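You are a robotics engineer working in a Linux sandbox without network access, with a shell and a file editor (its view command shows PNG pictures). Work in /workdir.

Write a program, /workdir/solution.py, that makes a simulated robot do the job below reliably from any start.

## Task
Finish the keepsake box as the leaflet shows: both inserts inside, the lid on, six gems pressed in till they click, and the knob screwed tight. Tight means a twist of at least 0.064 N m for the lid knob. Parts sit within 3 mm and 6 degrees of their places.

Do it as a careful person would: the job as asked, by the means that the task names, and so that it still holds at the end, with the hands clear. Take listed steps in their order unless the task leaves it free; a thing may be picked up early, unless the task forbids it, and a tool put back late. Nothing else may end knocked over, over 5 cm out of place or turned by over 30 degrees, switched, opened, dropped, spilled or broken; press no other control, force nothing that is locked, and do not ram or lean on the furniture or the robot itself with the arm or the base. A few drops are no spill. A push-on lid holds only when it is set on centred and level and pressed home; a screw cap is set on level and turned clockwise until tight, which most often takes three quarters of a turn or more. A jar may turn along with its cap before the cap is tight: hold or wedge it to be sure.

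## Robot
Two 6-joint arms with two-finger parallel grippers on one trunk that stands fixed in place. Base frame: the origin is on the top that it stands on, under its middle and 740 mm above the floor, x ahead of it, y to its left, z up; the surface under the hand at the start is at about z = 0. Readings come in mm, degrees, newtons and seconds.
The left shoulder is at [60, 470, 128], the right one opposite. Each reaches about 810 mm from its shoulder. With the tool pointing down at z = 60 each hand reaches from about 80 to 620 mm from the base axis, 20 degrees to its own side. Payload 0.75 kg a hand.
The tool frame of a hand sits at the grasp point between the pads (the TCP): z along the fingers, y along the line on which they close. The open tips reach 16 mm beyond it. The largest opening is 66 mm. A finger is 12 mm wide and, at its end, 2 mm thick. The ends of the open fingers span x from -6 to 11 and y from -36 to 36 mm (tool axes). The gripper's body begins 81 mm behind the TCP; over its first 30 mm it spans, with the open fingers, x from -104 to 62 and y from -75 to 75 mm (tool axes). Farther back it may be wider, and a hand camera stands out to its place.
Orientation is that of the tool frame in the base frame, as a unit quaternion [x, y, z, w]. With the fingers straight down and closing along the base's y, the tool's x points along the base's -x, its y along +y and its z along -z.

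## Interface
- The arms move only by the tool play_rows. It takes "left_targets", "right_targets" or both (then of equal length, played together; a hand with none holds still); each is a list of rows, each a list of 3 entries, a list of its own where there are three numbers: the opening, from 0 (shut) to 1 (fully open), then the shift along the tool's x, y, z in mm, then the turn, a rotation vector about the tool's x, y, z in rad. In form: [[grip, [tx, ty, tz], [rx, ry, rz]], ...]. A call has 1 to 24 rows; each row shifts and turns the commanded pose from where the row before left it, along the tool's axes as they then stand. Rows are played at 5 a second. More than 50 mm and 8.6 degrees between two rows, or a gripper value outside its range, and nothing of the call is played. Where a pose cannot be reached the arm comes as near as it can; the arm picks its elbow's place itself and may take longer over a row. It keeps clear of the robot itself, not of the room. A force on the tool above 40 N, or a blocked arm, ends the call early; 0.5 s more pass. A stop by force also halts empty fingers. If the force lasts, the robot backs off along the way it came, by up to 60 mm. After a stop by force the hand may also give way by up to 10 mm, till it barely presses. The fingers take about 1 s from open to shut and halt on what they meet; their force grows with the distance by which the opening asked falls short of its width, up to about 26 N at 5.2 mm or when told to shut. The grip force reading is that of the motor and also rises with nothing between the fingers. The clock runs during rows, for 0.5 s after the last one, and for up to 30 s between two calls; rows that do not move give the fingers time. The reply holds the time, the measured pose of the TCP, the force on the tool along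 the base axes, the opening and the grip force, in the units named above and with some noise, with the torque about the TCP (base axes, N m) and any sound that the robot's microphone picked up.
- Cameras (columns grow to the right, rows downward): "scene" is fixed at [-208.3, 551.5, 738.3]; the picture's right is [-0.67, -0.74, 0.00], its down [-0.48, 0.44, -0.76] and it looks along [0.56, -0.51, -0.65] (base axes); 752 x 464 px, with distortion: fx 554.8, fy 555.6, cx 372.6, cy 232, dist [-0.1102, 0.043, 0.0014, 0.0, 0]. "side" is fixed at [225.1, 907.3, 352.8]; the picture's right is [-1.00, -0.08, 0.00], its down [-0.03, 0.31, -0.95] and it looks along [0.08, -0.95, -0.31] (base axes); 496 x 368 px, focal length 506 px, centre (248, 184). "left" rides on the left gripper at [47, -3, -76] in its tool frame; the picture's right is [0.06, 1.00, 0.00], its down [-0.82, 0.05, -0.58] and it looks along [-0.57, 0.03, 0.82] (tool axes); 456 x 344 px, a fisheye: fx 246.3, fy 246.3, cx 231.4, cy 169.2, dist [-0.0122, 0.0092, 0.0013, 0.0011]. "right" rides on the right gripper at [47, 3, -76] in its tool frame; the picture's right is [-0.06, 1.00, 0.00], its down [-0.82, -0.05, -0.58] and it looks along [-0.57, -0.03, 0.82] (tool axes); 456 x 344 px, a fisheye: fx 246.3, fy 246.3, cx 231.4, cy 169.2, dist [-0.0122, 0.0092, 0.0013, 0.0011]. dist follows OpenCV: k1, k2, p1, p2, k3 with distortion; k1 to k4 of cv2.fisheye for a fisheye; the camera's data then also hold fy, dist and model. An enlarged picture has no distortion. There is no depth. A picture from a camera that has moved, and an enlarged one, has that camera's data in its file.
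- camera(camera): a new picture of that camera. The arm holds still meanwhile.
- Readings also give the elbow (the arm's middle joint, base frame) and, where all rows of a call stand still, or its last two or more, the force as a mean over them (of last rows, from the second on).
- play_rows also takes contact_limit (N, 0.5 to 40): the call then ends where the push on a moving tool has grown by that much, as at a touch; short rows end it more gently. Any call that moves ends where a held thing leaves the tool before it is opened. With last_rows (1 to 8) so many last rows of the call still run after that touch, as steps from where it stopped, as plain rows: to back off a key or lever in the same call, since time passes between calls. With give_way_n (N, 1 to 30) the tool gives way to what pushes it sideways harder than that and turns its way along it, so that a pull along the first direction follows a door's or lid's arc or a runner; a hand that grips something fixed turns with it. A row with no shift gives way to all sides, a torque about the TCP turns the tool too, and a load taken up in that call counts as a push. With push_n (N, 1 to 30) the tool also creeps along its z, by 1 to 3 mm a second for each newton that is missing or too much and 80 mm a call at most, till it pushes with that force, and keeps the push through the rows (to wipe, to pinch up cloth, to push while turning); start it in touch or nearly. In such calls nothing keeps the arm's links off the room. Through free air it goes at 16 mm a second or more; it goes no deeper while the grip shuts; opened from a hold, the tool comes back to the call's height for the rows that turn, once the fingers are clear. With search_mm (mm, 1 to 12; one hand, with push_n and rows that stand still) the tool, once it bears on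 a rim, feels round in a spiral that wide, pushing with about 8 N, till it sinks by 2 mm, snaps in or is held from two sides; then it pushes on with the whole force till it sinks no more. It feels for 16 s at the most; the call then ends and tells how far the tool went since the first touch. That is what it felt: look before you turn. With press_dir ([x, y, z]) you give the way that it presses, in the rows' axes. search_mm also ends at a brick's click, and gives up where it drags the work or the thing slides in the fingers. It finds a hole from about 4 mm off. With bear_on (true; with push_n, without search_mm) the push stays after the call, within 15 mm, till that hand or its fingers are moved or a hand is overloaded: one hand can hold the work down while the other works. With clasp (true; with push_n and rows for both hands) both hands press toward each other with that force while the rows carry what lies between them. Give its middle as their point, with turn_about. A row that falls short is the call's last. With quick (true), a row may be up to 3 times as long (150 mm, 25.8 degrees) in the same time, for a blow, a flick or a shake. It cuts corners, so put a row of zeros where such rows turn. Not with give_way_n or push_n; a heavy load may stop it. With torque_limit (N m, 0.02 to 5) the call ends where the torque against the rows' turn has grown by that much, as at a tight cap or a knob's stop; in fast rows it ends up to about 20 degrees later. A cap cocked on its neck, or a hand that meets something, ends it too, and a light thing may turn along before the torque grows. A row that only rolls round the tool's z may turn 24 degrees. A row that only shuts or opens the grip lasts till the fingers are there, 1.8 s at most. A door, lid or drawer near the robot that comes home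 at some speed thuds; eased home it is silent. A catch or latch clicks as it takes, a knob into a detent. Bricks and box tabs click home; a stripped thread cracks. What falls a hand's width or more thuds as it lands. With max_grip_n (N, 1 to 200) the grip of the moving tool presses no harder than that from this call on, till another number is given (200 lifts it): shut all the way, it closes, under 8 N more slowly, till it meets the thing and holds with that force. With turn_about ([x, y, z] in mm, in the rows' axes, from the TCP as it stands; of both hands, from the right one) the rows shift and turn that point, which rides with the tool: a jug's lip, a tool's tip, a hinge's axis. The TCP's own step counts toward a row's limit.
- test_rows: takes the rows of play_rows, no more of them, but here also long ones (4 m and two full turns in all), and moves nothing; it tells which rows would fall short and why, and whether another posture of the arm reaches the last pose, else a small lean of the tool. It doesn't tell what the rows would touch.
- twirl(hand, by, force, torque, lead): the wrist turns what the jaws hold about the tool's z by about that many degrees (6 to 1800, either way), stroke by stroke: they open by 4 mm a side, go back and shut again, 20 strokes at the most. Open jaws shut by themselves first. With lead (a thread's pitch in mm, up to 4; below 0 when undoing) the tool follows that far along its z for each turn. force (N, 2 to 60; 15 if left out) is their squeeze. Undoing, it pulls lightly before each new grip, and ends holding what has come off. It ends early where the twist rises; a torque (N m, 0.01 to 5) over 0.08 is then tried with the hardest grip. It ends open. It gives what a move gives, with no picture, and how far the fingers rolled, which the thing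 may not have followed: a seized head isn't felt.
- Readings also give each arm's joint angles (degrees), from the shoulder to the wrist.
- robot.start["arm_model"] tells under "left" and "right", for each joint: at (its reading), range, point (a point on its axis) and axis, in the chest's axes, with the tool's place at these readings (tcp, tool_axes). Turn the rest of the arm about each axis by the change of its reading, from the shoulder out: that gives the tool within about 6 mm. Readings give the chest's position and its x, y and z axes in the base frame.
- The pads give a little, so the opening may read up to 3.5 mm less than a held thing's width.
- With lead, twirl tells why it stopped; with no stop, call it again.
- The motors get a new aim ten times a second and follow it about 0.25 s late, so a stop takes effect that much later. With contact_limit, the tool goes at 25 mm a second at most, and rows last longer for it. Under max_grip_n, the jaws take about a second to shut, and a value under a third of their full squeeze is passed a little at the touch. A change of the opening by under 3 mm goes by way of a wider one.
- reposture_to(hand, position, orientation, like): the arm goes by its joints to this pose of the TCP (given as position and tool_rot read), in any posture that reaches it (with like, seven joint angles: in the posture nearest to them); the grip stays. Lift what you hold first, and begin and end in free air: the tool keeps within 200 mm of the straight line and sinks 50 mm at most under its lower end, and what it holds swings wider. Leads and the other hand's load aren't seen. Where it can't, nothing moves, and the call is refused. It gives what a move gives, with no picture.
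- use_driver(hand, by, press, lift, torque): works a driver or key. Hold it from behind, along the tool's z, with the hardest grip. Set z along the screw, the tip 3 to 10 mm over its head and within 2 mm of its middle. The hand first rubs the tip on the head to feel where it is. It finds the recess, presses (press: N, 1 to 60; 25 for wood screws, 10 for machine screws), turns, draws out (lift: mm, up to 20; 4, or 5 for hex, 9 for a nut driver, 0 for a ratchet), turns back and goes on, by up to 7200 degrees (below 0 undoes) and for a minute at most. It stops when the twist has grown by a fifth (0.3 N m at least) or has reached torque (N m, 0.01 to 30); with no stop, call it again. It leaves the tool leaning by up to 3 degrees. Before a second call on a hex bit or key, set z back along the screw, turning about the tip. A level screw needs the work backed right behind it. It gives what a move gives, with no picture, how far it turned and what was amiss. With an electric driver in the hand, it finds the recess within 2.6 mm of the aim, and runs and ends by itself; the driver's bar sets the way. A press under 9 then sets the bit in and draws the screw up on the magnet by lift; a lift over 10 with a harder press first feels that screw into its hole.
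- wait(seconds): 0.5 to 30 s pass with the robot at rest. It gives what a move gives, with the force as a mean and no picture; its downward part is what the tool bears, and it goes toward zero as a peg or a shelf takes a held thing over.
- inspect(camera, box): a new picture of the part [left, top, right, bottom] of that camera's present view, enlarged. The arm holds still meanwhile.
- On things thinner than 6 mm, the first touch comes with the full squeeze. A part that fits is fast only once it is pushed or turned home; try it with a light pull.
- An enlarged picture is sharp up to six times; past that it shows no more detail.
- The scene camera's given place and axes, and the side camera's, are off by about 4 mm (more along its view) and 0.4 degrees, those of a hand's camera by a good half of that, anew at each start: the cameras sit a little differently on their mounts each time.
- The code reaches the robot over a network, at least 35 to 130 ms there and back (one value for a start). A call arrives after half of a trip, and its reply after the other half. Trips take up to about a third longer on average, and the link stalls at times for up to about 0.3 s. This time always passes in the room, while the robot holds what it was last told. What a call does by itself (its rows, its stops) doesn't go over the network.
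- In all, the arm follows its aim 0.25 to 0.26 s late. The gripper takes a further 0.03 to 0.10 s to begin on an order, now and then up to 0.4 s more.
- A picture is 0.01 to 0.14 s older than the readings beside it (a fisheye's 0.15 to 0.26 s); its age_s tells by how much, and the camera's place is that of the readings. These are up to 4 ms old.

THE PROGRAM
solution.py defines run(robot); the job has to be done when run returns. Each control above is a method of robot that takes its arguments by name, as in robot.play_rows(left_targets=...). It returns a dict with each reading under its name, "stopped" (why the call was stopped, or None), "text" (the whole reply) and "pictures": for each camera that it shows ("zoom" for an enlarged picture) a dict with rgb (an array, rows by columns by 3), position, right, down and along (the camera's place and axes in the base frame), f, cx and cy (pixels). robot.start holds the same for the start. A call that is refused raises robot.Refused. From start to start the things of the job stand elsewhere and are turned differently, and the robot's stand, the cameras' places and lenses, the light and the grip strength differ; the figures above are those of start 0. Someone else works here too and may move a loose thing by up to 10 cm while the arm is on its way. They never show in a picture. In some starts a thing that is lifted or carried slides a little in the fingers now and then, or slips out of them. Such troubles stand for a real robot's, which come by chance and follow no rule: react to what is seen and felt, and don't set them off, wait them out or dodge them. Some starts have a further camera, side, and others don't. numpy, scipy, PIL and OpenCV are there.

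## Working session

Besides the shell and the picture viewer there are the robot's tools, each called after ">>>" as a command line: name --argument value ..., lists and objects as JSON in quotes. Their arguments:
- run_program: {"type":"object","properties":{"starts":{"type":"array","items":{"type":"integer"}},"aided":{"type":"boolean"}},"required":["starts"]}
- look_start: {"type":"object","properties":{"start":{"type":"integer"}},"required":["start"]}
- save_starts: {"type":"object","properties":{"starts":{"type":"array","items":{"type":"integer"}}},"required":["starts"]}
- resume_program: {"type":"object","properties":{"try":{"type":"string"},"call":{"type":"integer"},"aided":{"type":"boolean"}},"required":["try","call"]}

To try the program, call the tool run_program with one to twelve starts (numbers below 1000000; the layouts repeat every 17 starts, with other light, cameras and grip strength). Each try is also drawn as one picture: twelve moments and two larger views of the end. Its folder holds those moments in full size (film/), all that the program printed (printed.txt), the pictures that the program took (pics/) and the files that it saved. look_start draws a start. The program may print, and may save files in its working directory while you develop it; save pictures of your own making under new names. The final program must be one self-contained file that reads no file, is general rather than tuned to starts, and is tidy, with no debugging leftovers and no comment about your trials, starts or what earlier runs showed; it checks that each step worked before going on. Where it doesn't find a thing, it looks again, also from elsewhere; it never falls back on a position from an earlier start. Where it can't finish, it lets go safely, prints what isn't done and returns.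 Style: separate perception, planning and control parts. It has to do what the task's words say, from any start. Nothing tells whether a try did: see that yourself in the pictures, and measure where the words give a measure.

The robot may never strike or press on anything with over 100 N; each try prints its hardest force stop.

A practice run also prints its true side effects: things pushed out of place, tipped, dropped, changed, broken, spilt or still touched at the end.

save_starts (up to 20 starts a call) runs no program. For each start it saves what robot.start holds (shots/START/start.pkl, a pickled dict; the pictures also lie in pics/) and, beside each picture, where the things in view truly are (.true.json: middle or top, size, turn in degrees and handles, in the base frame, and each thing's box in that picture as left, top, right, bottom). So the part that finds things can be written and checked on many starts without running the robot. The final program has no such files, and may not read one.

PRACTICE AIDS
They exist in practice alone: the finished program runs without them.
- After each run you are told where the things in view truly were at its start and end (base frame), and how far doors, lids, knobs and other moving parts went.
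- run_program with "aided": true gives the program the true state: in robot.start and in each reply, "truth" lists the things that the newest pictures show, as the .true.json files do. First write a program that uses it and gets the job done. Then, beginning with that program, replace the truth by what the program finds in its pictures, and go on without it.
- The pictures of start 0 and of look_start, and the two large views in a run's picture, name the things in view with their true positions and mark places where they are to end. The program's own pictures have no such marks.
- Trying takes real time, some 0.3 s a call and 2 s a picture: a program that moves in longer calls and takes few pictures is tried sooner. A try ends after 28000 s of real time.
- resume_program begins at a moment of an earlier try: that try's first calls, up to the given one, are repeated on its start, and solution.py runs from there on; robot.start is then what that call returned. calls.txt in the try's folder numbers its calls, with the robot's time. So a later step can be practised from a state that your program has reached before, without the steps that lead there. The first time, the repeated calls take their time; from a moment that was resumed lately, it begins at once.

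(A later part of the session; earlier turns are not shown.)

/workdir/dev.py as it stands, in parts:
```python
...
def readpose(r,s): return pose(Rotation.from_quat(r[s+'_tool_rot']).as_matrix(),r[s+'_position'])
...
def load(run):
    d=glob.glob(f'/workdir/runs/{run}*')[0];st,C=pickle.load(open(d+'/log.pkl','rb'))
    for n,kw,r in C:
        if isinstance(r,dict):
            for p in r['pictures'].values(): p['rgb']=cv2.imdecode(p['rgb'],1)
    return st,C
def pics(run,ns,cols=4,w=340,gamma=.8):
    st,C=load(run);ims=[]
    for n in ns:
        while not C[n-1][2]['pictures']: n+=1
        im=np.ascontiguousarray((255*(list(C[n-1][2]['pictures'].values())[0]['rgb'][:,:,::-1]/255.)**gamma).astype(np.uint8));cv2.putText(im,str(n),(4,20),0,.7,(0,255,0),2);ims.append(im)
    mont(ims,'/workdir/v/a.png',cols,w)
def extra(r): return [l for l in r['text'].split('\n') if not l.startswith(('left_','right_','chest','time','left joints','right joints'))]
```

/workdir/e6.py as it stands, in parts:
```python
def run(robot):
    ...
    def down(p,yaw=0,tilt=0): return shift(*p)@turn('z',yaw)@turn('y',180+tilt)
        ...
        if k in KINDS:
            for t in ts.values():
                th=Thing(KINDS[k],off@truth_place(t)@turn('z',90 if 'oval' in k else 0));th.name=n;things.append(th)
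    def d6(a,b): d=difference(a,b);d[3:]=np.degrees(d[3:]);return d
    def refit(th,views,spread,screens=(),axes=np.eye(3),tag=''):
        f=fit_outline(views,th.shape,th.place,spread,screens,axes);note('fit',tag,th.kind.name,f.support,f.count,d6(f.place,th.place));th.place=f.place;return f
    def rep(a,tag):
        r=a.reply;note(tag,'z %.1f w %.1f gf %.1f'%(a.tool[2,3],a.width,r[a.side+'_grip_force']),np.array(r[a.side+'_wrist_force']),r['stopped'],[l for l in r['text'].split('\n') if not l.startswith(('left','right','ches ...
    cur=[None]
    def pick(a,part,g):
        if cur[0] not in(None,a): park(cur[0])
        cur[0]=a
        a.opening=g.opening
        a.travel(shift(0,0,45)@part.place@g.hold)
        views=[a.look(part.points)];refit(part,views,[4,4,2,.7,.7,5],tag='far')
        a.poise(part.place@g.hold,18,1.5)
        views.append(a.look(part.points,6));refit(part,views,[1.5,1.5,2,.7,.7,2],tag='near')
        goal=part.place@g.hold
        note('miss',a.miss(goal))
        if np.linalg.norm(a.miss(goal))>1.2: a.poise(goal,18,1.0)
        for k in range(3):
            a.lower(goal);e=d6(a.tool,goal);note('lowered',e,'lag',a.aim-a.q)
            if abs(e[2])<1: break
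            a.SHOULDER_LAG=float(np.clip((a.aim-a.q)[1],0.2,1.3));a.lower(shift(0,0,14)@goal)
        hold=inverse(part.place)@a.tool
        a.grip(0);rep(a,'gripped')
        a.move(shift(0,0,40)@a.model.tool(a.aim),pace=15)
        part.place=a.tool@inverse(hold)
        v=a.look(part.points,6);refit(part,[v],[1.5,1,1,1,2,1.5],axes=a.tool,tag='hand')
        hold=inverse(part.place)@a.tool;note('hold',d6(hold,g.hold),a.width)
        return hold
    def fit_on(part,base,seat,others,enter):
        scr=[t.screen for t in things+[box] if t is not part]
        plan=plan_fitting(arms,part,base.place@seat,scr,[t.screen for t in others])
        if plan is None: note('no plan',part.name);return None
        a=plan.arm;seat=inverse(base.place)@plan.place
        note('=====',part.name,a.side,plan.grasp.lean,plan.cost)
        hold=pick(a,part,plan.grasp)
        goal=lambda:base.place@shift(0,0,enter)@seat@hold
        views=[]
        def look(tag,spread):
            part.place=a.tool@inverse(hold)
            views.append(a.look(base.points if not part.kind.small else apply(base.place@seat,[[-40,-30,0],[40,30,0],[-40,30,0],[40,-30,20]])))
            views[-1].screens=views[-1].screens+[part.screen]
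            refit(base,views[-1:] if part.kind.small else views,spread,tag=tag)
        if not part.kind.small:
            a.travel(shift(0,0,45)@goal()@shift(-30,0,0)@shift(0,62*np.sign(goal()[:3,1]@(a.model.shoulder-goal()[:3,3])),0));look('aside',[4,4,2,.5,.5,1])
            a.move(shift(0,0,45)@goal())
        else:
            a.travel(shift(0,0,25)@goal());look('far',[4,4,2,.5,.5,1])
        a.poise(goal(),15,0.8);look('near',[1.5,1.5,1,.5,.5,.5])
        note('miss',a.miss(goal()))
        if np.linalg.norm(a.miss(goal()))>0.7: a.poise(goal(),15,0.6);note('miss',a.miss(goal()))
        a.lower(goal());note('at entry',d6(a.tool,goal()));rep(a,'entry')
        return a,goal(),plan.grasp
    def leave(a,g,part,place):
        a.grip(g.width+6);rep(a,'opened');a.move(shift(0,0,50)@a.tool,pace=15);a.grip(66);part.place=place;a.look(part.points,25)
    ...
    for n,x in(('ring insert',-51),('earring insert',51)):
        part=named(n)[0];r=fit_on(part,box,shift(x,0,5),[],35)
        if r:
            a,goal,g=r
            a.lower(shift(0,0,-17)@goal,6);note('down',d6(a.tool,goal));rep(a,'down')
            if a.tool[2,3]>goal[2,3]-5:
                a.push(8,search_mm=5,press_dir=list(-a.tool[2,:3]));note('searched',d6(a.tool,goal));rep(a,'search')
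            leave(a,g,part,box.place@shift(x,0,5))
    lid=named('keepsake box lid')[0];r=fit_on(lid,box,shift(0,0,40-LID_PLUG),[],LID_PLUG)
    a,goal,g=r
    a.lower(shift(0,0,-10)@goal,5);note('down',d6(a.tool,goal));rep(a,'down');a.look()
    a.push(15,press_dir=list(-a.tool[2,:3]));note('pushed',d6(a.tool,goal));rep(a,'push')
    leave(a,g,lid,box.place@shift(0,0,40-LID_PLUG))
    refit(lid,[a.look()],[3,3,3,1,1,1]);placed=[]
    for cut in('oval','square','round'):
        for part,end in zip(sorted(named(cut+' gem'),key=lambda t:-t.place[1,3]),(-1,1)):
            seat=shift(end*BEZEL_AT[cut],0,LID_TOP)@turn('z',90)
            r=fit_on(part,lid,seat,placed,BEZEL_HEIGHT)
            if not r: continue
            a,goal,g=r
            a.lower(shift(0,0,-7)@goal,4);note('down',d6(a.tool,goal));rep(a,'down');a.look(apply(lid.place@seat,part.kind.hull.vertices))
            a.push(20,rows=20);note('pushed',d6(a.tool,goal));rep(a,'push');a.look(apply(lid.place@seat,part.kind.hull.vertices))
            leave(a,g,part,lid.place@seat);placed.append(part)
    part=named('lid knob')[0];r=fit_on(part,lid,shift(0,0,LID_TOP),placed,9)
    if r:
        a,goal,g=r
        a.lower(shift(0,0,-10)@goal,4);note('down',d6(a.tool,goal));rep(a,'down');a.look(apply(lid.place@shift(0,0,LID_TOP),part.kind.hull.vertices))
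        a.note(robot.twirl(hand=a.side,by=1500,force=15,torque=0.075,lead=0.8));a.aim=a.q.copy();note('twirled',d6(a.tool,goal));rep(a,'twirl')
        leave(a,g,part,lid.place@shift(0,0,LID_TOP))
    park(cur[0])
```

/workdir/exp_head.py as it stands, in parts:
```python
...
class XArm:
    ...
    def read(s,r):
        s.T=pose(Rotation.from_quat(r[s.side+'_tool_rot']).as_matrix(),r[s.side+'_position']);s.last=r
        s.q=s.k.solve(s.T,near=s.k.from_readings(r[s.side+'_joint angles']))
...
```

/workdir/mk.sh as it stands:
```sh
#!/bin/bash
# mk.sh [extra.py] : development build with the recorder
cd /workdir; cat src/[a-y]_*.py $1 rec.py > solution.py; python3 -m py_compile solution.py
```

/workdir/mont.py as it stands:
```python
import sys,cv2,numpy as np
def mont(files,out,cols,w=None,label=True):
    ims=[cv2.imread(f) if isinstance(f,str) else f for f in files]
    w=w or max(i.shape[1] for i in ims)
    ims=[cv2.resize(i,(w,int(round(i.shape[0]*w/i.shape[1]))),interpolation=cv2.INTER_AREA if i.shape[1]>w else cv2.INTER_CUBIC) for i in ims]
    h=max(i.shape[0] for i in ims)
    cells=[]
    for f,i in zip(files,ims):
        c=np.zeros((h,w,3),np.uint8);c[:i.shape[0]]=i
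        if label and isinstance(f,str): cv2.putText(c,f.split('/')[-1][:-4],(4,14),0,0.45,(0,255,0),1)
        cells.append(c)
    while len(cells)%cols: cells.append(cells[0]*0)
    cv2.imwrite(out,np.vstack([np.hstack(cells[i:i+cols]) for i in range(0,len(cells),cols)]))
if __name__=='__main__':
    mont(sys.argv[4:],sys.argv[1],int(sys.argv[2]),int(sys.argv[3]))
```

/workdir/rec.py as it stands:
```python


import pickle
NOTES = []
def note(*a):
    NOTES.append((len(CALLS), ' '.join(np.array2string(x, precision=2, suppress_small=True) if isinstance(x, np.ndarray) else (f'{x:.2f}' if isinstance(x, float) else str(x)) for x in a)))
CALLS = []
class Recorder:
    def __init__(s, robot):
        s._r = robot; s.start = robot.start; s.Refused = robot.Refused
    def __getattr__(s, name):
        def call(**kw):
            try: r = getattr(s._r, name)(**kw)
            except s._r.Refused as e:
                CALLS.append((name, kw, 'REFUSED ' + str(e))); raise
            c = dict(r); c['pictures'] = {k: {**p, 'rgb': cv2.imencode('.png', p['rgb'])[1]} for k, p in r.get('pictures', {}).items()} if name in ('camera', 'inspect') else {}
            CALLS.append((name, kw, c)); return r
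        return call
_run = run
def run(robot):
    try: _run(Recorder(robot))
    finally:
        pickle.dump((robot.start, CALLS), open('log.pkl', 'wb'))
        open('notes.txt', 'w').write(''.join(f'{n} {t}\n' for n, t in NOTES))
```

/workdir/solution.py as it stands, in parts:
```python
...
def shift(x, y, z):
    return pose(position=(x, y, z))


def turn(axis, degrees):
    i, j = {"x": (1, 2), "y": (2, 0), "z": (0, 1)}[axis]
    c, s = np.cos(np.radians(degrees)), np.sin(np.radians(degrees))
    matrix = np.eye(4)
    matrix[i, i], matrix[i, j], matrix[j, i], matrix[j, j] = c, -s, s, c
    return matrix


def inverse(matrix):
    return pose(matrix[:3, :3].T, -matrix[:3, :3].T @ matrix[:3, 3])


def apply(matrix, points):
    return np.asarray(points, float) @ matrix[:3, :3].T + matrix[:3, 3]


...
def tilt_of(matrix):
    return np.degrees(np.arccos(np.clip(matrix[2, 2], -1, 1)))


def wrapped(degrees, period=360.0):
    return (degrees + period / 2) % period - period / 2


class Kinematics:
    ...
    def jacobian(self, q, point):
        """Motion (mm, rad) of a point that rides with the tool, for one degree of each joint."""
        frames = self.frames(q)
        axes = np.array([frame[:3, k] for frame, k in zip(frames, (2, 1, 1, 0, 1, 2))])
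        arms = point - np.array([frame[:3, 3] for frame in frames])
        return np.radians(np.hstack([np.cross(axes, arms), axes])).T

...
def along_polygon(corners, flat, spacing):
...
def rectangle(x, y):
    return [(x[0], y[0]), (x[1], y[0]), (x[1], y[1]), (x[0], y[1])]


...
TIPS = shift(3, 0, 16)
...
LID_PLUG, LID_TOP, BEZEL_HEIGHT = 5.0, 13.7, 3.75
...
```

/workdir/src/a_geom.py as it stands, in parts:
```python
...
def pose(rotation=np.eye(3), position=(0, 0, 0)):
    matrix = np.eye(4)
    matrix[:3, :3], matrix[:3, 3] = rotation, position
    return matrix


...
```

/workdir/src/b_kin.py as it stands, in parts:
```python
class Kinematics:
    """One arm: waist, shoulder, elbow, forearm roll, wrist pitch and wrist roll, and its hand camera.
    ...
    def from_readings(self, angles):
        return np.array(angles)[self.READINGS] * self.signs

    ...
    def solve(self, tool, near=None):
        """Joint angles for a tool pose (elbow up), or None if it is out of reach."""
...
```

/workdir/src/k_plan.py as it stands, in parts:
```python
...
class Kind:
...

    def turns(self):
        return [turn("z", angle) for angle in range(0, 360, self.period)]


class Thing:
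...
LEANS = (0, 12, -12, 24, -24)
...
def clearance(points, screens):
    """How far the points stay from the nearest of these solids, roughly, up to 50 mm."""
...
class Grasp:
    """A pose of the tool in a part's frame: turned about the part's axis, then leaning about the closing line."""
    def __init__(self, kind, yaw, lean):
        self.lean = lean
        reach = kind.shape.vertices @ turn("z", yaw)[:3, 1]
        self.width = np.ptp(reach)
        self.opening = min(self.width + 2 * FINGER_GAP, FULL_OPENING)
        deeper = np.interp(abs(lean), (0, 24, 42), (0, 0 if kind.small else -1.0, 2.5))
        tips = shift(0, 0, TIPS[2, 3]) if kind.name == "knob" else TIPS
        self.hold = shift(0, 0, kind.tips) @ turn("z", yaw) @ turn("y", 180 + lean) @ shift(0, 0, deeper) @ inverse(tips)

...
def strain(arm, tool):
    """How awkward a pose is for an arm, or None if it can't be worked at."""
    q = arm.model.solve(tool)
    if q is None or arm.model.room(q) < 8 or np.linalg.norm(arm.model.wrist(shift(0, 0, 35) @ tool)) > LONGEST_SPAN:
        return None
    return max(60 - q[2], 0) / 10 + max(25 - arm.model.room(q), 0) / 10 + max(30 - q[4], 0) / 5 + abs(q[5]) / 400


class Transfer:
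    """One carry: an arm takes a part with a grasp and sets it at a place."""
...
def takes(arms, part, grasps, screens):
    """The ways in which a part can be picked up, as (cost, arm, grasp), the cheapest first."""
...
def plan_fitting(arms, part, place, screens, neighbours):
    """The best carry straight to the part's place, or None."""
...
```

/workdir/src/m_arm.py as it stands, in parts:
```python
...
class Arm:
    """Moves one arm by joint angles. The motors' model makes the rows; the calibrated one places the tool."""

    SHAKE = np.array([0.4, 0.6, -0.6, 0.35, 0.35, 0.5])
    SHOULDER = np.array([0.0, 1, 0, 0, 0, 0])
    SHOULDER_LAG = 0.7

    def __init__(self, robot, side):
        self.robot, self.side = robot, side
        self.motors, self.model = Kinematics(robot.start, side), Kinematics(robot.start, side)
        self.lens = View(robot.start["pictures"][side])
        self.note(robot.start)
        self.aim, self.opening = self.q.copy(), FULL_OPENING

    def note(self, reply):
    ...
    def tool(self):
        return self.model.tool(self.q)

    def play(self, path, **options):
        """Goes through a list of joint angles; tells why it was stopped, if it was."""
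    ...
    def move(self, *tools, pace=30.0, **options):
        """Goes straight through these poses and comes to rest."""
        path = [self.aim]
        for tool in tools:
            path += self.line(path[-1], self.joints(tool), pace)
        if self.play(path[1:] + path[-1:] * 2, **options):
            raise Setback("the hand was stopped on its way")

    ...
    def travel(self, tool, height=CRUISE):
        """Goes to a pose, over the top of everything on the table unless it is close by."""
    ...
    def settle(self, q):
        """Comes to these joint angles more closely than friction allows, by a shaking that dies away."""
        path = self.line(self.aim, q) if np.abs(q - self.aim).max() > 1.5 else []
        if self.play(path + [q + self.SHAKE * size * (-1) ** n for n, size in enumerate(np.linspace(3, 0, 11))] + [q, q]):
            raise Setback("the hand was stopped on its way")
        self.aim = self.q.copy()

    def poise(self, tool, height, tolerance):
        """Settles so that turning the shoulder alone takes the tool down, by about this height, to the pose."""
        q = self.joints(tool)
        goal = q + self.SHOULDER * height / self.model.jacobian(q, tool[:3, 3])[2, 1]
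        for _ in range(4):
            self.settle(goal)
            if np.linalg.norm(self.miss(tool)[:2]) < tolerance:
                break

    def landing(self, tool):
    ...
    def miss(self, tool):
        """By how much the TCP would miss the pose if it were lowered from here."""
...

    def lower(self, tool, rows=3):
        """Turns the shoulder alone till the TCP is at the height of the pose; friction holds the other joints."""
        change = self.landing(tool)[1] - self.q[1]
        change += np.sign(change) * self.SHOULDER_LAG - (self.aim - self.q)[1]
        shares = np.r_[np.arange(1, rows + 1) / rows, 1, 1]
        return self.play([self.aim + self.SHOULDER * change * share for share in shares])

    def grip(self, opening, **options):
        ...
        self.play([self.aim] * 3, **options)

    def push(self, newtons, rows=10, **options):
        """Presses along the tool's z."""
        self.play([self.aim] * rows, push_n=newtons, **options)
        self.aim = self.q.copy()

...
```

View /workdir/v/a.png

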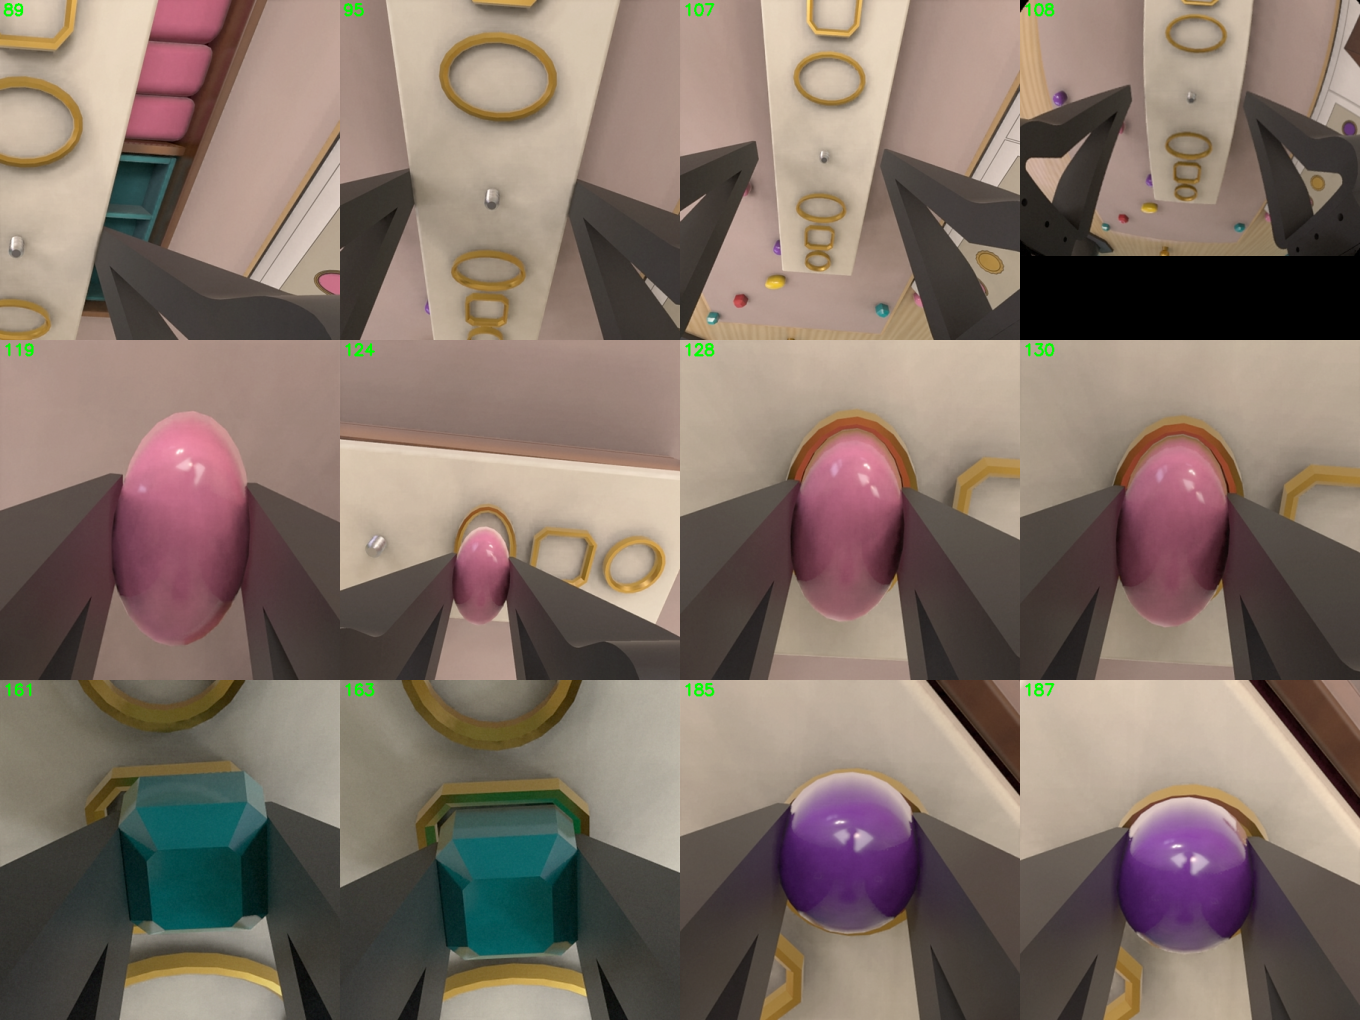

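```bash
cd /workdir; wc -l runs/011_start0/calls.txt; cat >> dev.py <<'EOF'
def track(st,C):
    """yield (n, side, kw, r, commanded q, read q) by integrating the rows"""
    K={s:Kinematics(st,s) for s in('left','right')};T={s:readpose(st,s) for s in K}
    for i,(n,kw,r) in enumerate(C):
        for s in K:
            if s+'_targets' in kw and isinstance(r,dict):
                for g,t,w in kw[s+'_targets']: T[s]=T[s]@pose(Rotation.from_rotvec(w).as_matrix(),t)
                q=K[s].solve(readpose(r,s),near=K[s].from_readings(r[s+'_joint angles']))
                if r['stopped'] or 'push_n' in kw or 'out of reach' in r['text']: T[s]=readpose(r,s)
                yield i+1,s,kw,r,K[s].solve(T[s],near=q),q
EOF
python3 - <<'EOF'
from dev import *
st,C=load('011')
for n,s,kw,r,c,q in track(st,C):
    rows=kw[s+'_targets']
    if n<103 and n>28 or s=='right' and n<162:
        if len(rows)>=13 and np.dot(rows[-6][2],rows[-5][2])<0: print(n,s[0],'settle',c-q,'q',q[[1,2]].round())
        elif len(rows) in(5,) : print(n,s[0],'  lower',c-q)
EOF
```

```text
215 runs/011_start0/calls.txt
31 l settle [-0.14 -0.13  0.12  0.07 -0.    0.04] q [ -4. 129.]
33 l settle [-0.3  -0.22  0.17  0.28  0.06 -0.29] q [ -4. 129.]
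34 l   lower [-0.25  0.29  0.25  0.22 -0.15 -0.1 ]
41 l settle [-0.11 -0.7   0.16 -0.04 -0.4   0.03] q [31. 73.]
42 l settle [-0.26 -0.79  0.17  0.08 -0.01 -0.19] q [30. 73.]
43 l settle [-0.17 -0.67  0.16  0.   -0.49 -0.12] q [30. 73.]
44 l settle [-0.24 -0.91  0.52  0.01 -0.42 -0.07] q [30. 73.]
46 l settle [-0.16 -0.95  0.48 -0.13 -0.55  0.14] q [30. 73.]
47 l settle [-0.29 -0.72  0.02 -0.16 -0.51 -0.04] q [29. 74.]
48 l settle [-0.24 -0.48  0.34  0.11 -0.43 -0.1 ] q [29. 73.]
49 l settle [-0.23 -0.54  0.13 -0.03 -0.49  0.04] q [30. 74.]
50 l   lower [-0.21  0.3   0.1  -0.05 -0.19  0.06]
60 r settle [ 0.01 -0.08  0.03  0.08  0.17  0.05] q [  9. 112.]
62 r   lower [-0.02  0.46  0.06  0.32  0.07  0.05]
69 r settle [-0.1  -0.96  0.05 -0.1  -0.07 -0.12] q [44. 49.]
70 r settle [-0.03 -0.88  0.74 -0.17 -0.78 -0.01] q [43. 48.]
72 r   lower [-0.07  0.02  0.56 -0.09 -0.35  0.13]
81 l settle [-0.37 -0.13 -0.06  0.64 -0.09 -0.52] q [ 10. 113.]
82 l settle [-0.17 -0.2   0.12  0.51 -0.25 -0.29] q [ 10. 112.]
84 l   lower [-0.16  0.43  0.17  0.48 -0.34 -0.31]
91 l settle [-0.3  -1.2   0.32  0.02 -0.37 -0.15] q [43. 54.]
92 l settle [-0.15 -0.95  0.12 -0.08 -0.41 -0.07] q [41. 54.]
93 l settle [-0.15 -0.87  0.18 -0.11 -0.18  0.1 ] q [42. 54.]
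94 l settle [-0.19 -0.83 -0.1  -0.04 -0.38 -0.1 ] q [42. 54.]
96 l settle [-0.26 -0.94  0.34 -0.13 -0.73 -0.15] q [42. 53.]
97 l settle [-0.31 -0.88 -0.02 -0.19 -0.67 -0.02] q [42. 54.]
98 l settle [-0.24 -0.95  0.27 -0.15 -0.2  -0.12] q [42. 54.]
99 l settle [-0.11 -1.19  0.78 -0.13 -0.48  0.18] q [42. 53.]
100 l   lower [-0.09 -0.14  0.81 -0.06 -0.49  0.2 ]
136 r settle [ 0.31  0.45  0.18 -0.36  0.47  0.03] q [-15. 137.]
139 r settle [-0.29  0.01 -0.29 -0.09  0.67 -0.39] q [-12. 142.]
140 r settle [-0.42  0.13 -0.44 -0.17  0.65 -0.48] q [-12. 141.]
142 r   lower [-0.41  0.38 -0.42 -0.34  0.91  0.01]
143 r   lower [-0.21 -0.3  -0.4  -0.33  0.81  0.09]
144 r   lower [-0.17  0.24 -0.39 -0.46  0.91  0.17]
150 r settle [ 0.12 -1.24 -0.04 -0.32  0.44  0.02] q [43. 51.]
151 r settle [ 0.13 -0.69 -0.57 -0.29  0.5  -0.23] q [40. 52.]
152 r settle [ 0.03 -0.85  0.13 -0.15 -0.01 -0.1 ] q [41. 51.]
153 r settle [-0.05 -1.15  0.57 -0.12 -0.08 -0.43] q [41. 52.]
155 r settle [ 0.05 -0.46 -0.52 -0.22  0.26 -0.11] q [41. 52.]
156 r settle [-0.03 -0.26  0.1  -0.25 -0.19 -0.22] q [41. 50.]
157 r settle [ 0.12 -0.68 -0.14 -0.12  0.37 -0.02] q [42. 51.]
158 r settle [-0.01 -0.82 -0.03 -0.16 -0.03 -0.09] q [42. 51.]
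159 r   lower [-0.01  0.29  0.   -0.11  0.3  -0.09]
```

```bash
cd /workdir
cat >> src/k_plan.py <<'EOF'


def rests(part, grasp):
    """How a part may be set down, closing line along y: upright, or on its side on the way there."""
    if tilt_of(part.place) < 135:
        rolls = [0]
    else:
        rolls = [-90, 90] if grasp.width > part.kind.size[0] - 1 else []
    for roll in rolls:
        if -43 <= wrapped(grasp.lean + roll) <= 49:
            rest = turn("y", roll) @ turn("z", -grasp.yaw)
            yield shift(*-apply(rest, part.kind.middle)[:2], -apply(rest, part.kind.hull.vertices)[:, 2].min()) @ rest


def free_spots(arms, part, place, screens, board):
    """Spots on the board with room round them, the handiest for going on to the place first."""
    fitters = [arm for arm in arms if strain(arm, place @ Grasp(part.kind, 0, 0).hold) is not None] or arms
    radius, spots = part.kind.size[1] / 2, []
    for x in np.arange(board.kind.low[0] + 30, board.kind.high[0] - 25, 20):
        for y in np.arange(board.kind.low[1] + 15 + radius, board.kind.high[1] - 10 - radius, 20):
            spot = shift(*apply(board.place, (x, y, 0)))
            room = clearance(apply(spot, [(0, 0, 6)]), screens) - radius
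            efforts = [strain(arm, spot @ turn("y", 180)) for arm in fitters] if room > 12 else []
            if any(effort is not None for effort in efforts):
                detour = sum(np.linalg.norm((spot - end)[:2, 3]) for end in (part.place, place))
                spots.append((min(e for e in efforts if e is not None) + (50 - room) / 8 + detour / 150, spot))
    return sorted(spots, key=lambda spot: spot[0])


def plan_shifting(arms, part, place, screens, neighbours, board):
    """The best carry to a spot from which the part can be fitted, or one that turns a gem nearer to upright."""
    kind = part.kind
    yaws = range(0, 360, min(kind.period, 90) if kind.small else 180)
    grasps = [Grasp(kind, yaw, lean) for yaw in yaws for lean in (range(-174, 181, 6) if kind.small else LEANS)]
    grasps = [grasp for grasp in grasps if any(True for _ in rests(part, grasp))]
    spots, plans = free_spots(arms, part, place, screens, board), []
    for cost, arm, grasp in takes(arms, part, grasps, screens)[:8]:
        for spot_cost, spot in spots[:40]:
            found = []
            for rest in rests(part, grasp):
                for heading in range(0, 360, 30):
                    stand = spot @ turn("z", heading) @ rest
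                    effort = strain(arm, stand @ grasp.hold)
                    if effort is not None:
                        room = min(grasp.room(stand @ grasp.hold, screens), clearance(kind.rim(stand), screens))
                        if room > 6:
                            found.append(Transfer(cost + spot_cost + effort + (30 - min(room, 30)) / 10, arm, grasp, stand, False))
            for plan in sorted(found, key=lambda plan: plan.cost)[:3]:
                if tilt_of(plan.place) > 45 or plan_fitting(arms, Thing(kind, plan.place), place, screens, neighbours):
                    plans.append(plan)
                    break
            if plans and plans[-1].grasp is grasp and plans[-1].arm is arm:
                break
    return min(plans, key=lambda plan: plan.cost, default=None)
EOF
python3 - <<'EOF'
p='/workdir/src/k_plan.py';s=open(p).read()
s=s.replace("        self.lean = lean\n","        self.yaw, self.lean = yaw, lean\n")
s=s.replace("deeper = np.interp(abs(lean),","deeper = np.interp(abs(wrapped(lean)),")
s=s.replace('''    def turns(self):''','''    def rim(self, place):
        """Points all round the part, low down."""
        corners = np.array(rectangle((self.low[0], self.high[0]), (self.low[1], self.high[1])))
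        return apply(place, along_polygon(np.c_[corners, np.full(4, 5.0)], corners, 6.0)[0])

    def turns(self):''')
open(p,'w').write(s)
p='/workdir/src/m_arm.py';s=open(p).read()
s=s.replace('''    SHOULDER_LAG = 0.7
''','''    SHOULDER_LAG = 0.0016
    YIELD = np.array([0, 0.216, 0.252, 0, 0, 0])
''')
s=s.replace('''        for _ in range(4):
            self.settle(goal)
            if np.linalg.norm(self.miss(tool)[:2]) < tolerance:
                break
''','''        for attempt in range(6):
            before = self.q
            self.settle(goal)
            if np.linalg.norm(self.miss(tool)[:2]) < tolerance * (1 + attempt / 6):
                break
            self.aim += (goal - self.q) * attempt / (attempt + 1.0)
''').replace("            before = self.q\n","")
s=s.replace('''        change += np.sign(change) * self.SHOULDER_LAG - (self.aim - self.q)[1]
''','''        lag = self.SHOULDER_LAG * np.linalg.norm((tool[:3, 3] - self.model.shoulder)[:2])
        change += np.sign(change) * lag - (self.aim - self.q)[1]
''')
s=s.replace('''    def push(self''','''    def bearing(self, newtons):
        """By how much the joints' aims must lie beyond a thing to press straight down on it with this force."""
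        levers = -np.degrees(self.model.jacobian(self.q, self.tool[:3, 3])[2]) / 1000
        return self.YIELD * levers * newtons

    def push(self''')
open(p,'w').write(s)

s=open('/workdir/e6.py').read()
s=s.replace("a.SHOULDER_LAG=float(np.clip((a.aim-a.q)[1],0.2,1.3));","")
s=s.replace('''        if plan is None: note('no plan',part.name);return None
''','''        if plan is None:
            import time;t0=time.process_time()
            plan=plan_shifting(arms,part,base.place@seat,scr,[t.screen for t in others],board)
            if plan is None: note('no plan',part.name);return None
            a=plan.arm;note('===== relay',part.name,a.side,plan.grasp.lean,plan.place[:3,3],time.process_time()-t0)
            hold=pick(a,part,plan.grasp);g=plan.place@hold
            a.travel(shift(0,0,20)@g);a.lower(shift(0,0,-4)@g);note('put',d6(a.tool,g));part.place=a.tool@inverse(hold)
            a.grip(plan.grasp.opening);a.move(shift(0,0,40)@g)
            plan=plan_fitting(arms,part,base.place@seat,scr,[t.screen for t in others])
''')
s=s.replace("    cur=[None]\n","""    cur=[None]
    def press(a,levels,tag):
        base=a.aim.copy();T0=a.tool
        for F in levels:
            to=base+a.bearing(F);a.play([a.aim+(to-a.aim)*k/3 for k in(1,2,3,3,3)]);r=a.reply
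            note(tag,F,d6(a.tool,T0),np.array(r[a.side+'_wrist_force']),r['stopped'],[l for l in r['text'].split('\\n') if not l.startswith(('left_','right_','chest','time','left j','right j'))])
            if r['stopped']: return
        a.play([a.aim+(base-a.aim)*k/4 for k in(1,2,3,4,4)])
    def tip_press(a,part,top,levels):
        T=a.tool;p=apply(part.place,[0,0,top]);g=shift(*p)@pose(T[:3,:3])@inverse(TIPS)
        a.move(shift(0,0,25)@g);a.grip(3);a.poise(g,12,1.2);a.lower(shift(0,0,-3)@g);note('touch',d6(a.tool,g));press(a,levels,'tip');a.move(shift(0,0,40)@g);a.grip(66);a.look(part.points,25)
""")
s=s.replace('''a.push(15,press_dir=list(-a.tool[2,:3]));note('pushed',d6(a.tool,goal));rep(a,'push')
''','''
    if a.tool[2,3]>goal[2,3]-2.5:
        a.push(12,search_mm=5);note('searched',d6(a.tool,goal));rep(a,'search');a.push(1);note('relieved',d6(a.tool,goal));rep(a,'relief')
    press(a,[8,16,24],'lid')
''')
s=s.replace("r=fit_on(lid,box,shift(0,0,40-LID_PLUG)","r=fit_on(lid,box,shift(1.5,1.5,40-LID_PLUG)")
s=s.replace('''a.push(20,rows=20);note('pushed',d6(a.tool,goal));rep(a,'push');a.look(apply(lid.place@seat,part.kind.hull.vertices))
            leave(a,g,part,lid.place@seat);placed.append(part)''','''press(a,[10,20,30] if end<0 else [6],'inhand');a.look(apply(lid.place@seat,part.kind.hull.vertices))
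            a.grip(g.width+6);part.place=lid.place@seat;tip_press(a,part,13,[6,12,18,24,30]);placed.append(part)''')
s=s.replace("for cut in('oval','square','round'):","KINDS['square gem'].tips=6.0\n    for cut in('oval','square','round'):")
open('/workdir/e7.py','w').write(s)
EOF
./mk.sh e7.py
```

```text
(no output)
```

>>> run_program --starts '[0]' --aided true

```text
start 0: the program ran to its end; ended at 894 s after 413 calls; force stops 0; side effects: none; picture: runs/012_start0/film.png
truly, at the start (base frame, mm): ring insert middle [264.0, 269.0, 20.0], turned -128.0 degrees; earring insert middle [213.0, -136.0, 19.0], turned 92.0 degrees; keepsake box lid middle [393.0, 331.0, 20.0], turned 109.0 degrees; oval gem middle [527.0, -204.0, 6.0], turned -135.0 degrees; oval gem middle [295.0, -22.0, 14.0], turned 38.0 degrees; square gem middle [210.0, -290.0, 14.0], turned -93.0 degrees; square gem middle [474.0, -224.0, 14.0], turned -24.0 degrees; round gem middle [229.0, 3.0, 14.0], turned -153.0 degrees; round gem middle [330.0, -104.0, 14.0], turned -132.0 degrees; lid knob middle [334.0, -393.0, 14.0], turned -29.0 degrees; yellow oval gem middle [320.0, -173.0, 14.0], turned -70.0 degrees; keepsake box middle [370.0, 37.0, 28.0], turned -90.0 degrees; red square gem middle [265.0, -228.0, 14.0], turned -70.0 degrees; keepsake box project board middle [350.0, 37.0, 4.0], turned -90.0 degrees; keepsake box leaflet middle [600.0, 37.0, 133.0], turned -90.0 degrees
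truly, at the end (base frame, mm): ring insert middle [370.0, 89.0, 26.0], turned -90.0 degrees; earring insert middle [369.0, -13.0, 25.0], turned -90.0 degrees; keepsake box lid middle [370.0, 38.0, 54.0], turned 90.0 degrees; oval gem middle [527.0, -204.0, 6.0], turned -135.0 degrees; oval gem middle [295.0, -21.0, 14.0], turned 38.0 degrees; square gem middle [370.0, -24.0, 64.0], turned -89.0 degrees; square gem middle [474.0, -224.0, 14.0], turned -24.0 degrees; round gem middle [229.0, 3.0, 14.0], turned -153.0 degrees; round gem middle [370.0, -49.0, 64.0], turned -119.0 degrees; lid knob middle [370.0, 38.0, 74.0], turned -57.0 degrees; red square gem middle [265.0, -228.0, 14.0], turned -70.0 degrees; pink t-shirt middle [326.0, 576.0, 32.0], its own corners (two of the hem, then the upper outer ends) [[241.0, 562.0, 2.0], [318.0, 580.0, 1.0], [374.0, 478.0, 1.0], [269.0, 650.0, 1.0]], the middle of its top edge [416.0, 549.0, 2.0], 20% lying open; yellow oval gem middle [320.0, -173.0, 14.0], turned -70.0 degrees; keepsake box middle [369.0, 38.0, 28.0], turned -90.0 degrees; keepsake box project board middle [350.0, 37.0, 4.0], turned -90.0 degrees
```

```bash
cd /workdir; grep -v -E "^[0-9]+ (fit|miss|entry|gripped|down z|opened)" runs/012_start0/notes.txt | sed 's/None \[\]//; s/  */ /g' | cut -c1-330 | tail -n +8
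```

```text
62 lowered [ 0.89 1.17 0.35 0.17 0.03 -0.02] lag [ 0.02 0.71 -0.1 -0.12 0.32 -0.07]
65 hold [ 0.87 -0.03 -0.08 -0.13 -0.17 -0. ] 44.90
83 at entry [ 0.43 0.4 0.39 0.17 -0.11 -0.09]
84 down [ -0.05 0.04 -14.1 -0.8 0.54 -0.08]
88 ===== keepsake box lid left 0 0.48
98 lowered [-0.45 0.87 0.17 0.2 0.31 0.06] lag [ 0.14 0.55 0.11 -0.31 -0.24 0.3 ]
101 hold [ 1.14 0.06 0.32 0.4 -0.35 0.08] 57.40
113 at entry [-0.43 -1.05 4.15 -0.25 -0.36 0.07]
114 down [-0.24 -1.34 4.03 -0.01 -0.29 0.08]
116 searched [-4.38 4.63 -3.34 0.52 0.83 -0.02]
116 search z 70.4 w 57.4 gf 25.8 [ 0.1 -1.2 0.8] stopped in row 10 (left hand): it sank and bears again, or is held from two sides; the commanded pose is now the measured one ['the left tool went since the first touch: [-4.4, 5.8, -7.1]', 'stopped in row 10 (left hand): it sank and bears again, or is held from two sides; the com
117 relieved [-4.28 4.43 -3.33 0.44 0.75 -0.03]
117 relief z 70.4 w 57.4 gf 25.8 [ 5. -7.7 4.5] 
118 lid 8 [ 0.1 0. 0. 0. -0. 0. ] [-1.5 2.9 8.3] 
119 lid 16 [ 0. 0.08 0.03 -0.09 -0.24 -0.01] [-3. 3.5 13.6] 
120 lid 24 [ 0.01 0.18 -0.07 -0.09 -0.24 -0.01] [-1.7 2. 21.8] 
126 ===== oval gem left 0 2.89
131 lowered [ 0.9 -0.19 1.58 0.11 -0.96 0.77] lag [ 0.03 1.22 -0.33 -0.07 0.62 0.04]
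133 lowered [ 0.11 0.63 4.08 0.01 -0.91 0.88] lag [ 0.03 1.21 -0.74 0.03 0.62 0.12]
135 lowered [ 1.08 -1.07 4.02 -0.2 -1.06 0.88] lag [ 0.04 1.13 -0.21 -0.02 0.64 0.14]
139 hold [-6.29 -0.65 18.39 -0.4 1.78 0.63] 0.00
144 at entry [ 0.18 -0.41 1.85 -0.98 -0.54 0.11]
145 down [-0.29 -0.15 -4.43 -0.39 -0.1 0.1 ]
147 inhand 10 [ -1.9 2.35 -12.82 1.41 1.23 -0. ] [-0.1 -0.6 3. ] 
148 inhand 20 [ -3.15 4.02 -17.8 1.99 1.56 -0.01] [-1.6 2.2 9.3] 
149 inhand 30 [ -3.25 4.11 -17.99 1.98 1.45 -0.01] [ 6.1 -7.1 21.6] 
159 touch [-0.64 -0.05 -2.11 0.1 0.12 0.01]
160 tip 6 [-0.48 0.16 -5.67 0.58 0.33 -0.01] [0.1 0.2 2.6] 
161 tip 12 [-0.74 0.95 -9.93 0.93 0.67 -0.01] [-1.1 -0.3 6.8] 
162 tip 18 [ -0.74 1.04 -10.02 0.82 0.56 -0.01] [-0.7 0.2 10.8] 
163 tip 24 [ -0.84 1.14 -10.04 1.05 0.67 -0.01] [-3. 4.9 15.4] 
164 tip 30 [ -0.93 1.34 -10.14 0.93 0.67 -0.01] [ 3.2 -1.8 22. ] 
168 no plan oval gem
168 ===== relay square gem right 0 [291.58 2.12 8. ] 0.45
175 lowered [-0.69 0.5 2.26 -0.04 -0.14 0.04] lag [-0.05 1.07 -0.05 0.09 -0.13 0.02]
177 lowered [-1.29 0. 1.17 -0.19 0.3 -0.06] lag [ 0. 0.83 0.15 -0.01 -0.54 0.01]
179 lowered [-0.69 0.8 3.16 0.22 -0.11 0.04] lag [ 0.02 1.24 -0.06 -0.17 -0.12 0.19]
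183 hold [-2.19 4.55 19.54 1.43 -2.26 -0.28] 0.00
186 put [ 1.07 -5.95 -6.27 -3.24 0.41 -0.11]
188 ===== square gem left 0 0.59
200 lowered [ 0.36 -1.01 5.41 -0.59 -0.22 0.17] lag [ 0. 1.44 -0.01 -0.07 0.25 0.07]
202 lowered [ 0.76 -0.81 5.11 -0.59 -0.23 0.17] lag [-0.05 1.45 -0.03 -0.06 0.29 0.02]
204 lowered [ 0.37 -0.21 5.09 -0.42 -0.23 0.17] lag [-0.01 1.48 -0.11 -0.15 0.19 0.09]
208 hold [ 2.61 1.01 15.4 0.62 -1.33 0.07] 0.00
215 at entry [ 0.97 -0.81 1.07 -0.27 0.2 -0.12]
216 down [ 0.04 0.53 -9.09 0.72 0.98 -0.06]
218 inhand 10 [-0.75 0.44 -9.63 0.83 0.63 -0.02] [ 2.1 -0.8 3.6] 
219 inhand 20 [ -2. 2.02 -15.02 1.49 1.09 -0.04] [-3.5 3.8 6.9] 
220 inhand 30 [ -2.1 2.12 -15.12 1.49 1.09 -0.04] [-0.1 -1. 17.7] 
227 touch [ 0.46 0.02 -3.06 0.09 0.07 0.09]
228 tip 6 [-0.66 0.67 -6.19 0.66 0.47 0.07] [-0.9 0.3 3.1] 
229 tip 12 [-1.14 1.15 -8.72 0.9 0.55 0.06] [-2.5 4. 5.5] 
230 tip 18 [-1.14 1.25 -8.82 0.9 0.55 0.06] [-0.7 0.4 12.3] 
231 tip 24 [-1.24 1.35 -8.83 0.83 0.63 -0.1 ] [ 0.9 0.6 18. ] 
232 tip 30 [-1.24 1.45 -8.93 0.99 0.62 -0.11] [ 6.2 -6.4 25.5] 
236 ===== square gem right 0 0.92
244 lowered [ 0.32 0.09 0.26 -0.05 -0.21 0.16] lag [ 0.14 0.46 -0.02 -0.24 0.4 0.23]
247 hold [ 0.19 -0.08 -0.23 0.14 -0.11 0.24] 14.50
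254 at entry [-0. 0.09 -0.38 0.26 -0.05 0.33]
255 down [-0.2 -0. -4.28 0.02 0.19 0.33]
257 inhand 6 [ 0. 0.1 -0.1 0. -0. -0. ] [-0.2 0.3 11.4] 
264 touch [-0.85 -0.69 0.86 -0.08 -0.08 -0.17]
265 tip 6 [ 0. 0.1 -0.2 0. -0. 0. ] [ -7.6 -11.4 8.2] 
266 tip 12 [ 0. 0.2 -0.3 0. -0. 0. ] [-1.8 -1. 15.8] 
267 tip 18 [ 0.1 0.2 -0.41 0.16 0.16 -0.16] [ 5.9 9.7 26. ] 
268 tip 24 [ 0.1 0.2 -0.41 0.16 0.16 -0.16] [-6. -7.2 25.8] 
269 tip 30 [-0.2 0.2 -0.41 0.16 0.16 0. ] [-0.8 -0.9 33.1] 
273 ===== round gem left 0 0.12
283 lowered [-0.09 -0.16 1.38 0.07 -0.04 -0.09] lag [ 0.03 0.93 0.07 -0.16 0.03 0.05]
285 lowered [ 0.49 -1.06 1.62 -0.16 -0.17 -0.09] lag [ 0.02 0.97 0.14 -0.2 0.23 0.05]
287 lowered [-0.19 -0.15 1.57 0.22 -0.01 -0.09] lag [ 0.05 0.95 0.26 -0.19 -0.24 0.08]
291 hold [ 0.47 5.01 13.96 1.3 -0.15 -0.01] 0.00
303 at entry [ 0.08 -0.24 1.13 -0.2 -0.2 0.06]
304 down [-0.96 0.81 -7.72 0.8 0.58 0.03]
306 inhand 10 [-1.33 0.95 -9.95 0.83 0.79 -0.02] [-2.7 4.2 2.5] 
307 inhand 20 [ -1.33 1.05 -10.05 0.83 0.79 -0.03] [-1.2 1.6 11.1] 
308 inhand 30 [ -1.43 1.14 -10.24 0.75 0.71 -0.03] [ 5.5 -6.5 24.3] 
316 touch [ 0.47 -0.4 -0.49 -0.06 0.07 0.18]
317 tip 6 [-0.55 0.66 -8.12 0.67 0.63 -0.02] [-2.2 2.6 2.1] 
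318 tip 12 [ -1.22 1.35 -11.38 1. 0.95 0.05] [-1.5 0.9 6.2] 
319 tip 18 [ -1.32 1.45 -11.48 1. 0.95 0.05] [-1.2 1.5 10.6] 
320 tip 24 [ -1.41 1.56 -11.5 1.01 1.11 0.05] [-1.2 0.5 15.9] 
321 tip 30 [ -1.61 1.66 -11.5 1.01 1.11 0.05] [-4.1 3.6 19.3] 
325 ===== round gem right 0 0.08
333 lowered [ 0.8 1.55 2.45 0.3 -0.17 0.03] lag [-0.02 0.92 0.21 -0.01 -0.04 -0.09]
335 lowered [-0.4 0.85 1.15 -0.04 0.16 0.03] lag [-0.05 0.77 0.23 -0.09 -0.35 -0.1 ]
337 lowered [0.7 1.05 0.35 0.02 0.06 0.12] lag [ 0.02 0.76 0.31 -0.04 -0.18 0.05]
340 hold [ 0.36 -0.08 -0.24 -0. 0.55 0.14] 13.30
345 at entry [ 0.23 1.13 0.35 -0.26 -0.14 0.06]
346 down [ 0.64 1.03 -3.64 -1. 0.44 0.06]
348 inhand 6 [ 0.2 0.2 -0.2 0.07 -0.09 0. ] [ 2.4 4.1 13.8] 
357 touch [-1.32 -0.72 0.72 -0.16 0.02 -0.01]
358 tip 6 [ 0. -0. -0.2 -0.07 0.09 -0. ] [-5.9 -7.5 7.6] 
359 tip 12 [ 0.1 0.1 -0.4 -0.14 0.18 -0. ] [ 0.7 -0.3 16. ] 
360 tip 18 [ 0.11 0.3 -0.49 -0.16 0.02 -0. ] [ 3.7 4.2 23.4] 
361 tip 24 [ 0.1 0.1 -0.89 -0.16 0.02 0. ] [-5.6 -6.6 22.9] 
362 tip 30 [ 0.11 0.1 -1.09 -0.18 -0.14 0.16] [ 2.4 3.8 32.7] 
366 ===== relay lid knob right 0 [295.26 -17.9 8. ] 1.60
372 lowered [ 0.73 1.01 -0.62 0.08 -0.6 0.15] lag [ 0.02 0.22 0.15 -0.21 -0.14 0.06]
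375 hold [ 0.19 0.04 -0.6 1.7 -1.28 0.29] 22.10
378 put [ 4.07 -0.94 11.83 -1.32 -0.02 -0.02]
380 ===== lid knob left 0 0.57
387 lowered [ 1.24 -0.62 2.21 -1.5 -1.36 0.39] lag [-0.02 1.19 -0.16 0. 0.31 -0.04]
389 lowered [ 1.45 0.07 1.99 -1.25 -1.39 0.39] lag [-0.03 1.06 -0.07 -0.14 0.08 -0.02]
391 lowered [ 1.04 -0.34 0.99 -1.25 -1.38 0.38] lag [ 0.03 0.97 -0.09 -0.14 0.19 0.04]
394 hold [ 0.36 -0.45 0.09 0.78 -2.34 0.19] 22.20
405 at entry [-0.77 1.2 -2.53 0.58 0.16 0.06]
406 down [ 0.14 -0.14 -7.95 0.63 0.27 0.06]
408 twirled [ -1.38 -0.7 -7.52 1.42 1.32 -52.42]
408 twirl z 93.3 w 35.4 gf 0.1 [-2.2 4. -1.6] the twist at the wrist rose to the torque asked for ['fingers rolled: 27.0', 'strokes: 2', 'stopped: the twist at the wrist rose to the torque asked for']
```

```bash
cd /workdir; python3 - <<'EOF'
from dev import *
st,C=load('012')
for i,(n,kw,r) in enumerate(C):
    if n not in('camera','inspect') and extra(r): print(i+1,n,extra(r))
print(C[268][2]['text'])
pics('012',[124,256,258,272,347,365,407,412])
EOF
```

```text
116 play_rows ['the left tool went since the first touch: [-4.4, 5.8, -7.1]', 'stopped in row 10 (left hand): it sank and bears again, or is held from two sides; the commanded pose is now the measured one']
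255 play_rows ['heard: snap']
357 play_rows ['heard: snap']
379 play_rows ["right hand out of reach, approached as far as the arm can: row 1 (row 1: the arm can't take that pose from this posture; short by 0.0 mm and 4.0 degrees)"]
408 twirl ['fingers rolled: 27.0', 'strokes: 2', 'stopped: the twist at the wrist rose to the torque asked for']
time: 583.4
left_position: [222.2, 401.6, 215.2]
left_tool_rot: [0.022, 1.0, -0.011, -0.013]
left_wrist_force: [0.6, -0.6, 0.1]
left_mean force: [0.39, -0.31, 0.17]
left_moment: [0.02, -0.02, -0.02]
left_grip_width: 66.0
left_grip_force: 0.1
left_joint angles: [21.0, -34.5, 0.0, 123.4, 1.7, 92.0, 18.5]
left_elbow: [-52.9, 513.1, 409.1]
right_position: [367.8, -19.8, 86.4]
right_tool_rot: [0.718, -0.696, -0.008, 0.007]
right_wrist_force: [-0.8, -0.9, 33.1]
right_mean force: [-2.67, -3.67, 32.56]
right_moment: [-0.23, -0.08, -0.01]
right_grip_width: 3.0
right_grip_force: 0.0
right_joint angles: [55.3, 43.1, 0.0, 50.8, 1.0, 86.8, -36.6]
right_elbow: [202.1, -266.0, 305.8]
right joints allow a turn about the tool's z of: [210.0, -130.0]
chest position: [-0.1, 0.1, 128.1]
chest axes: [[1.0, 0.0, 0.0004], [0.0, 1.0, 0.0], [-0.0004, 0.0, 1.0]]
```

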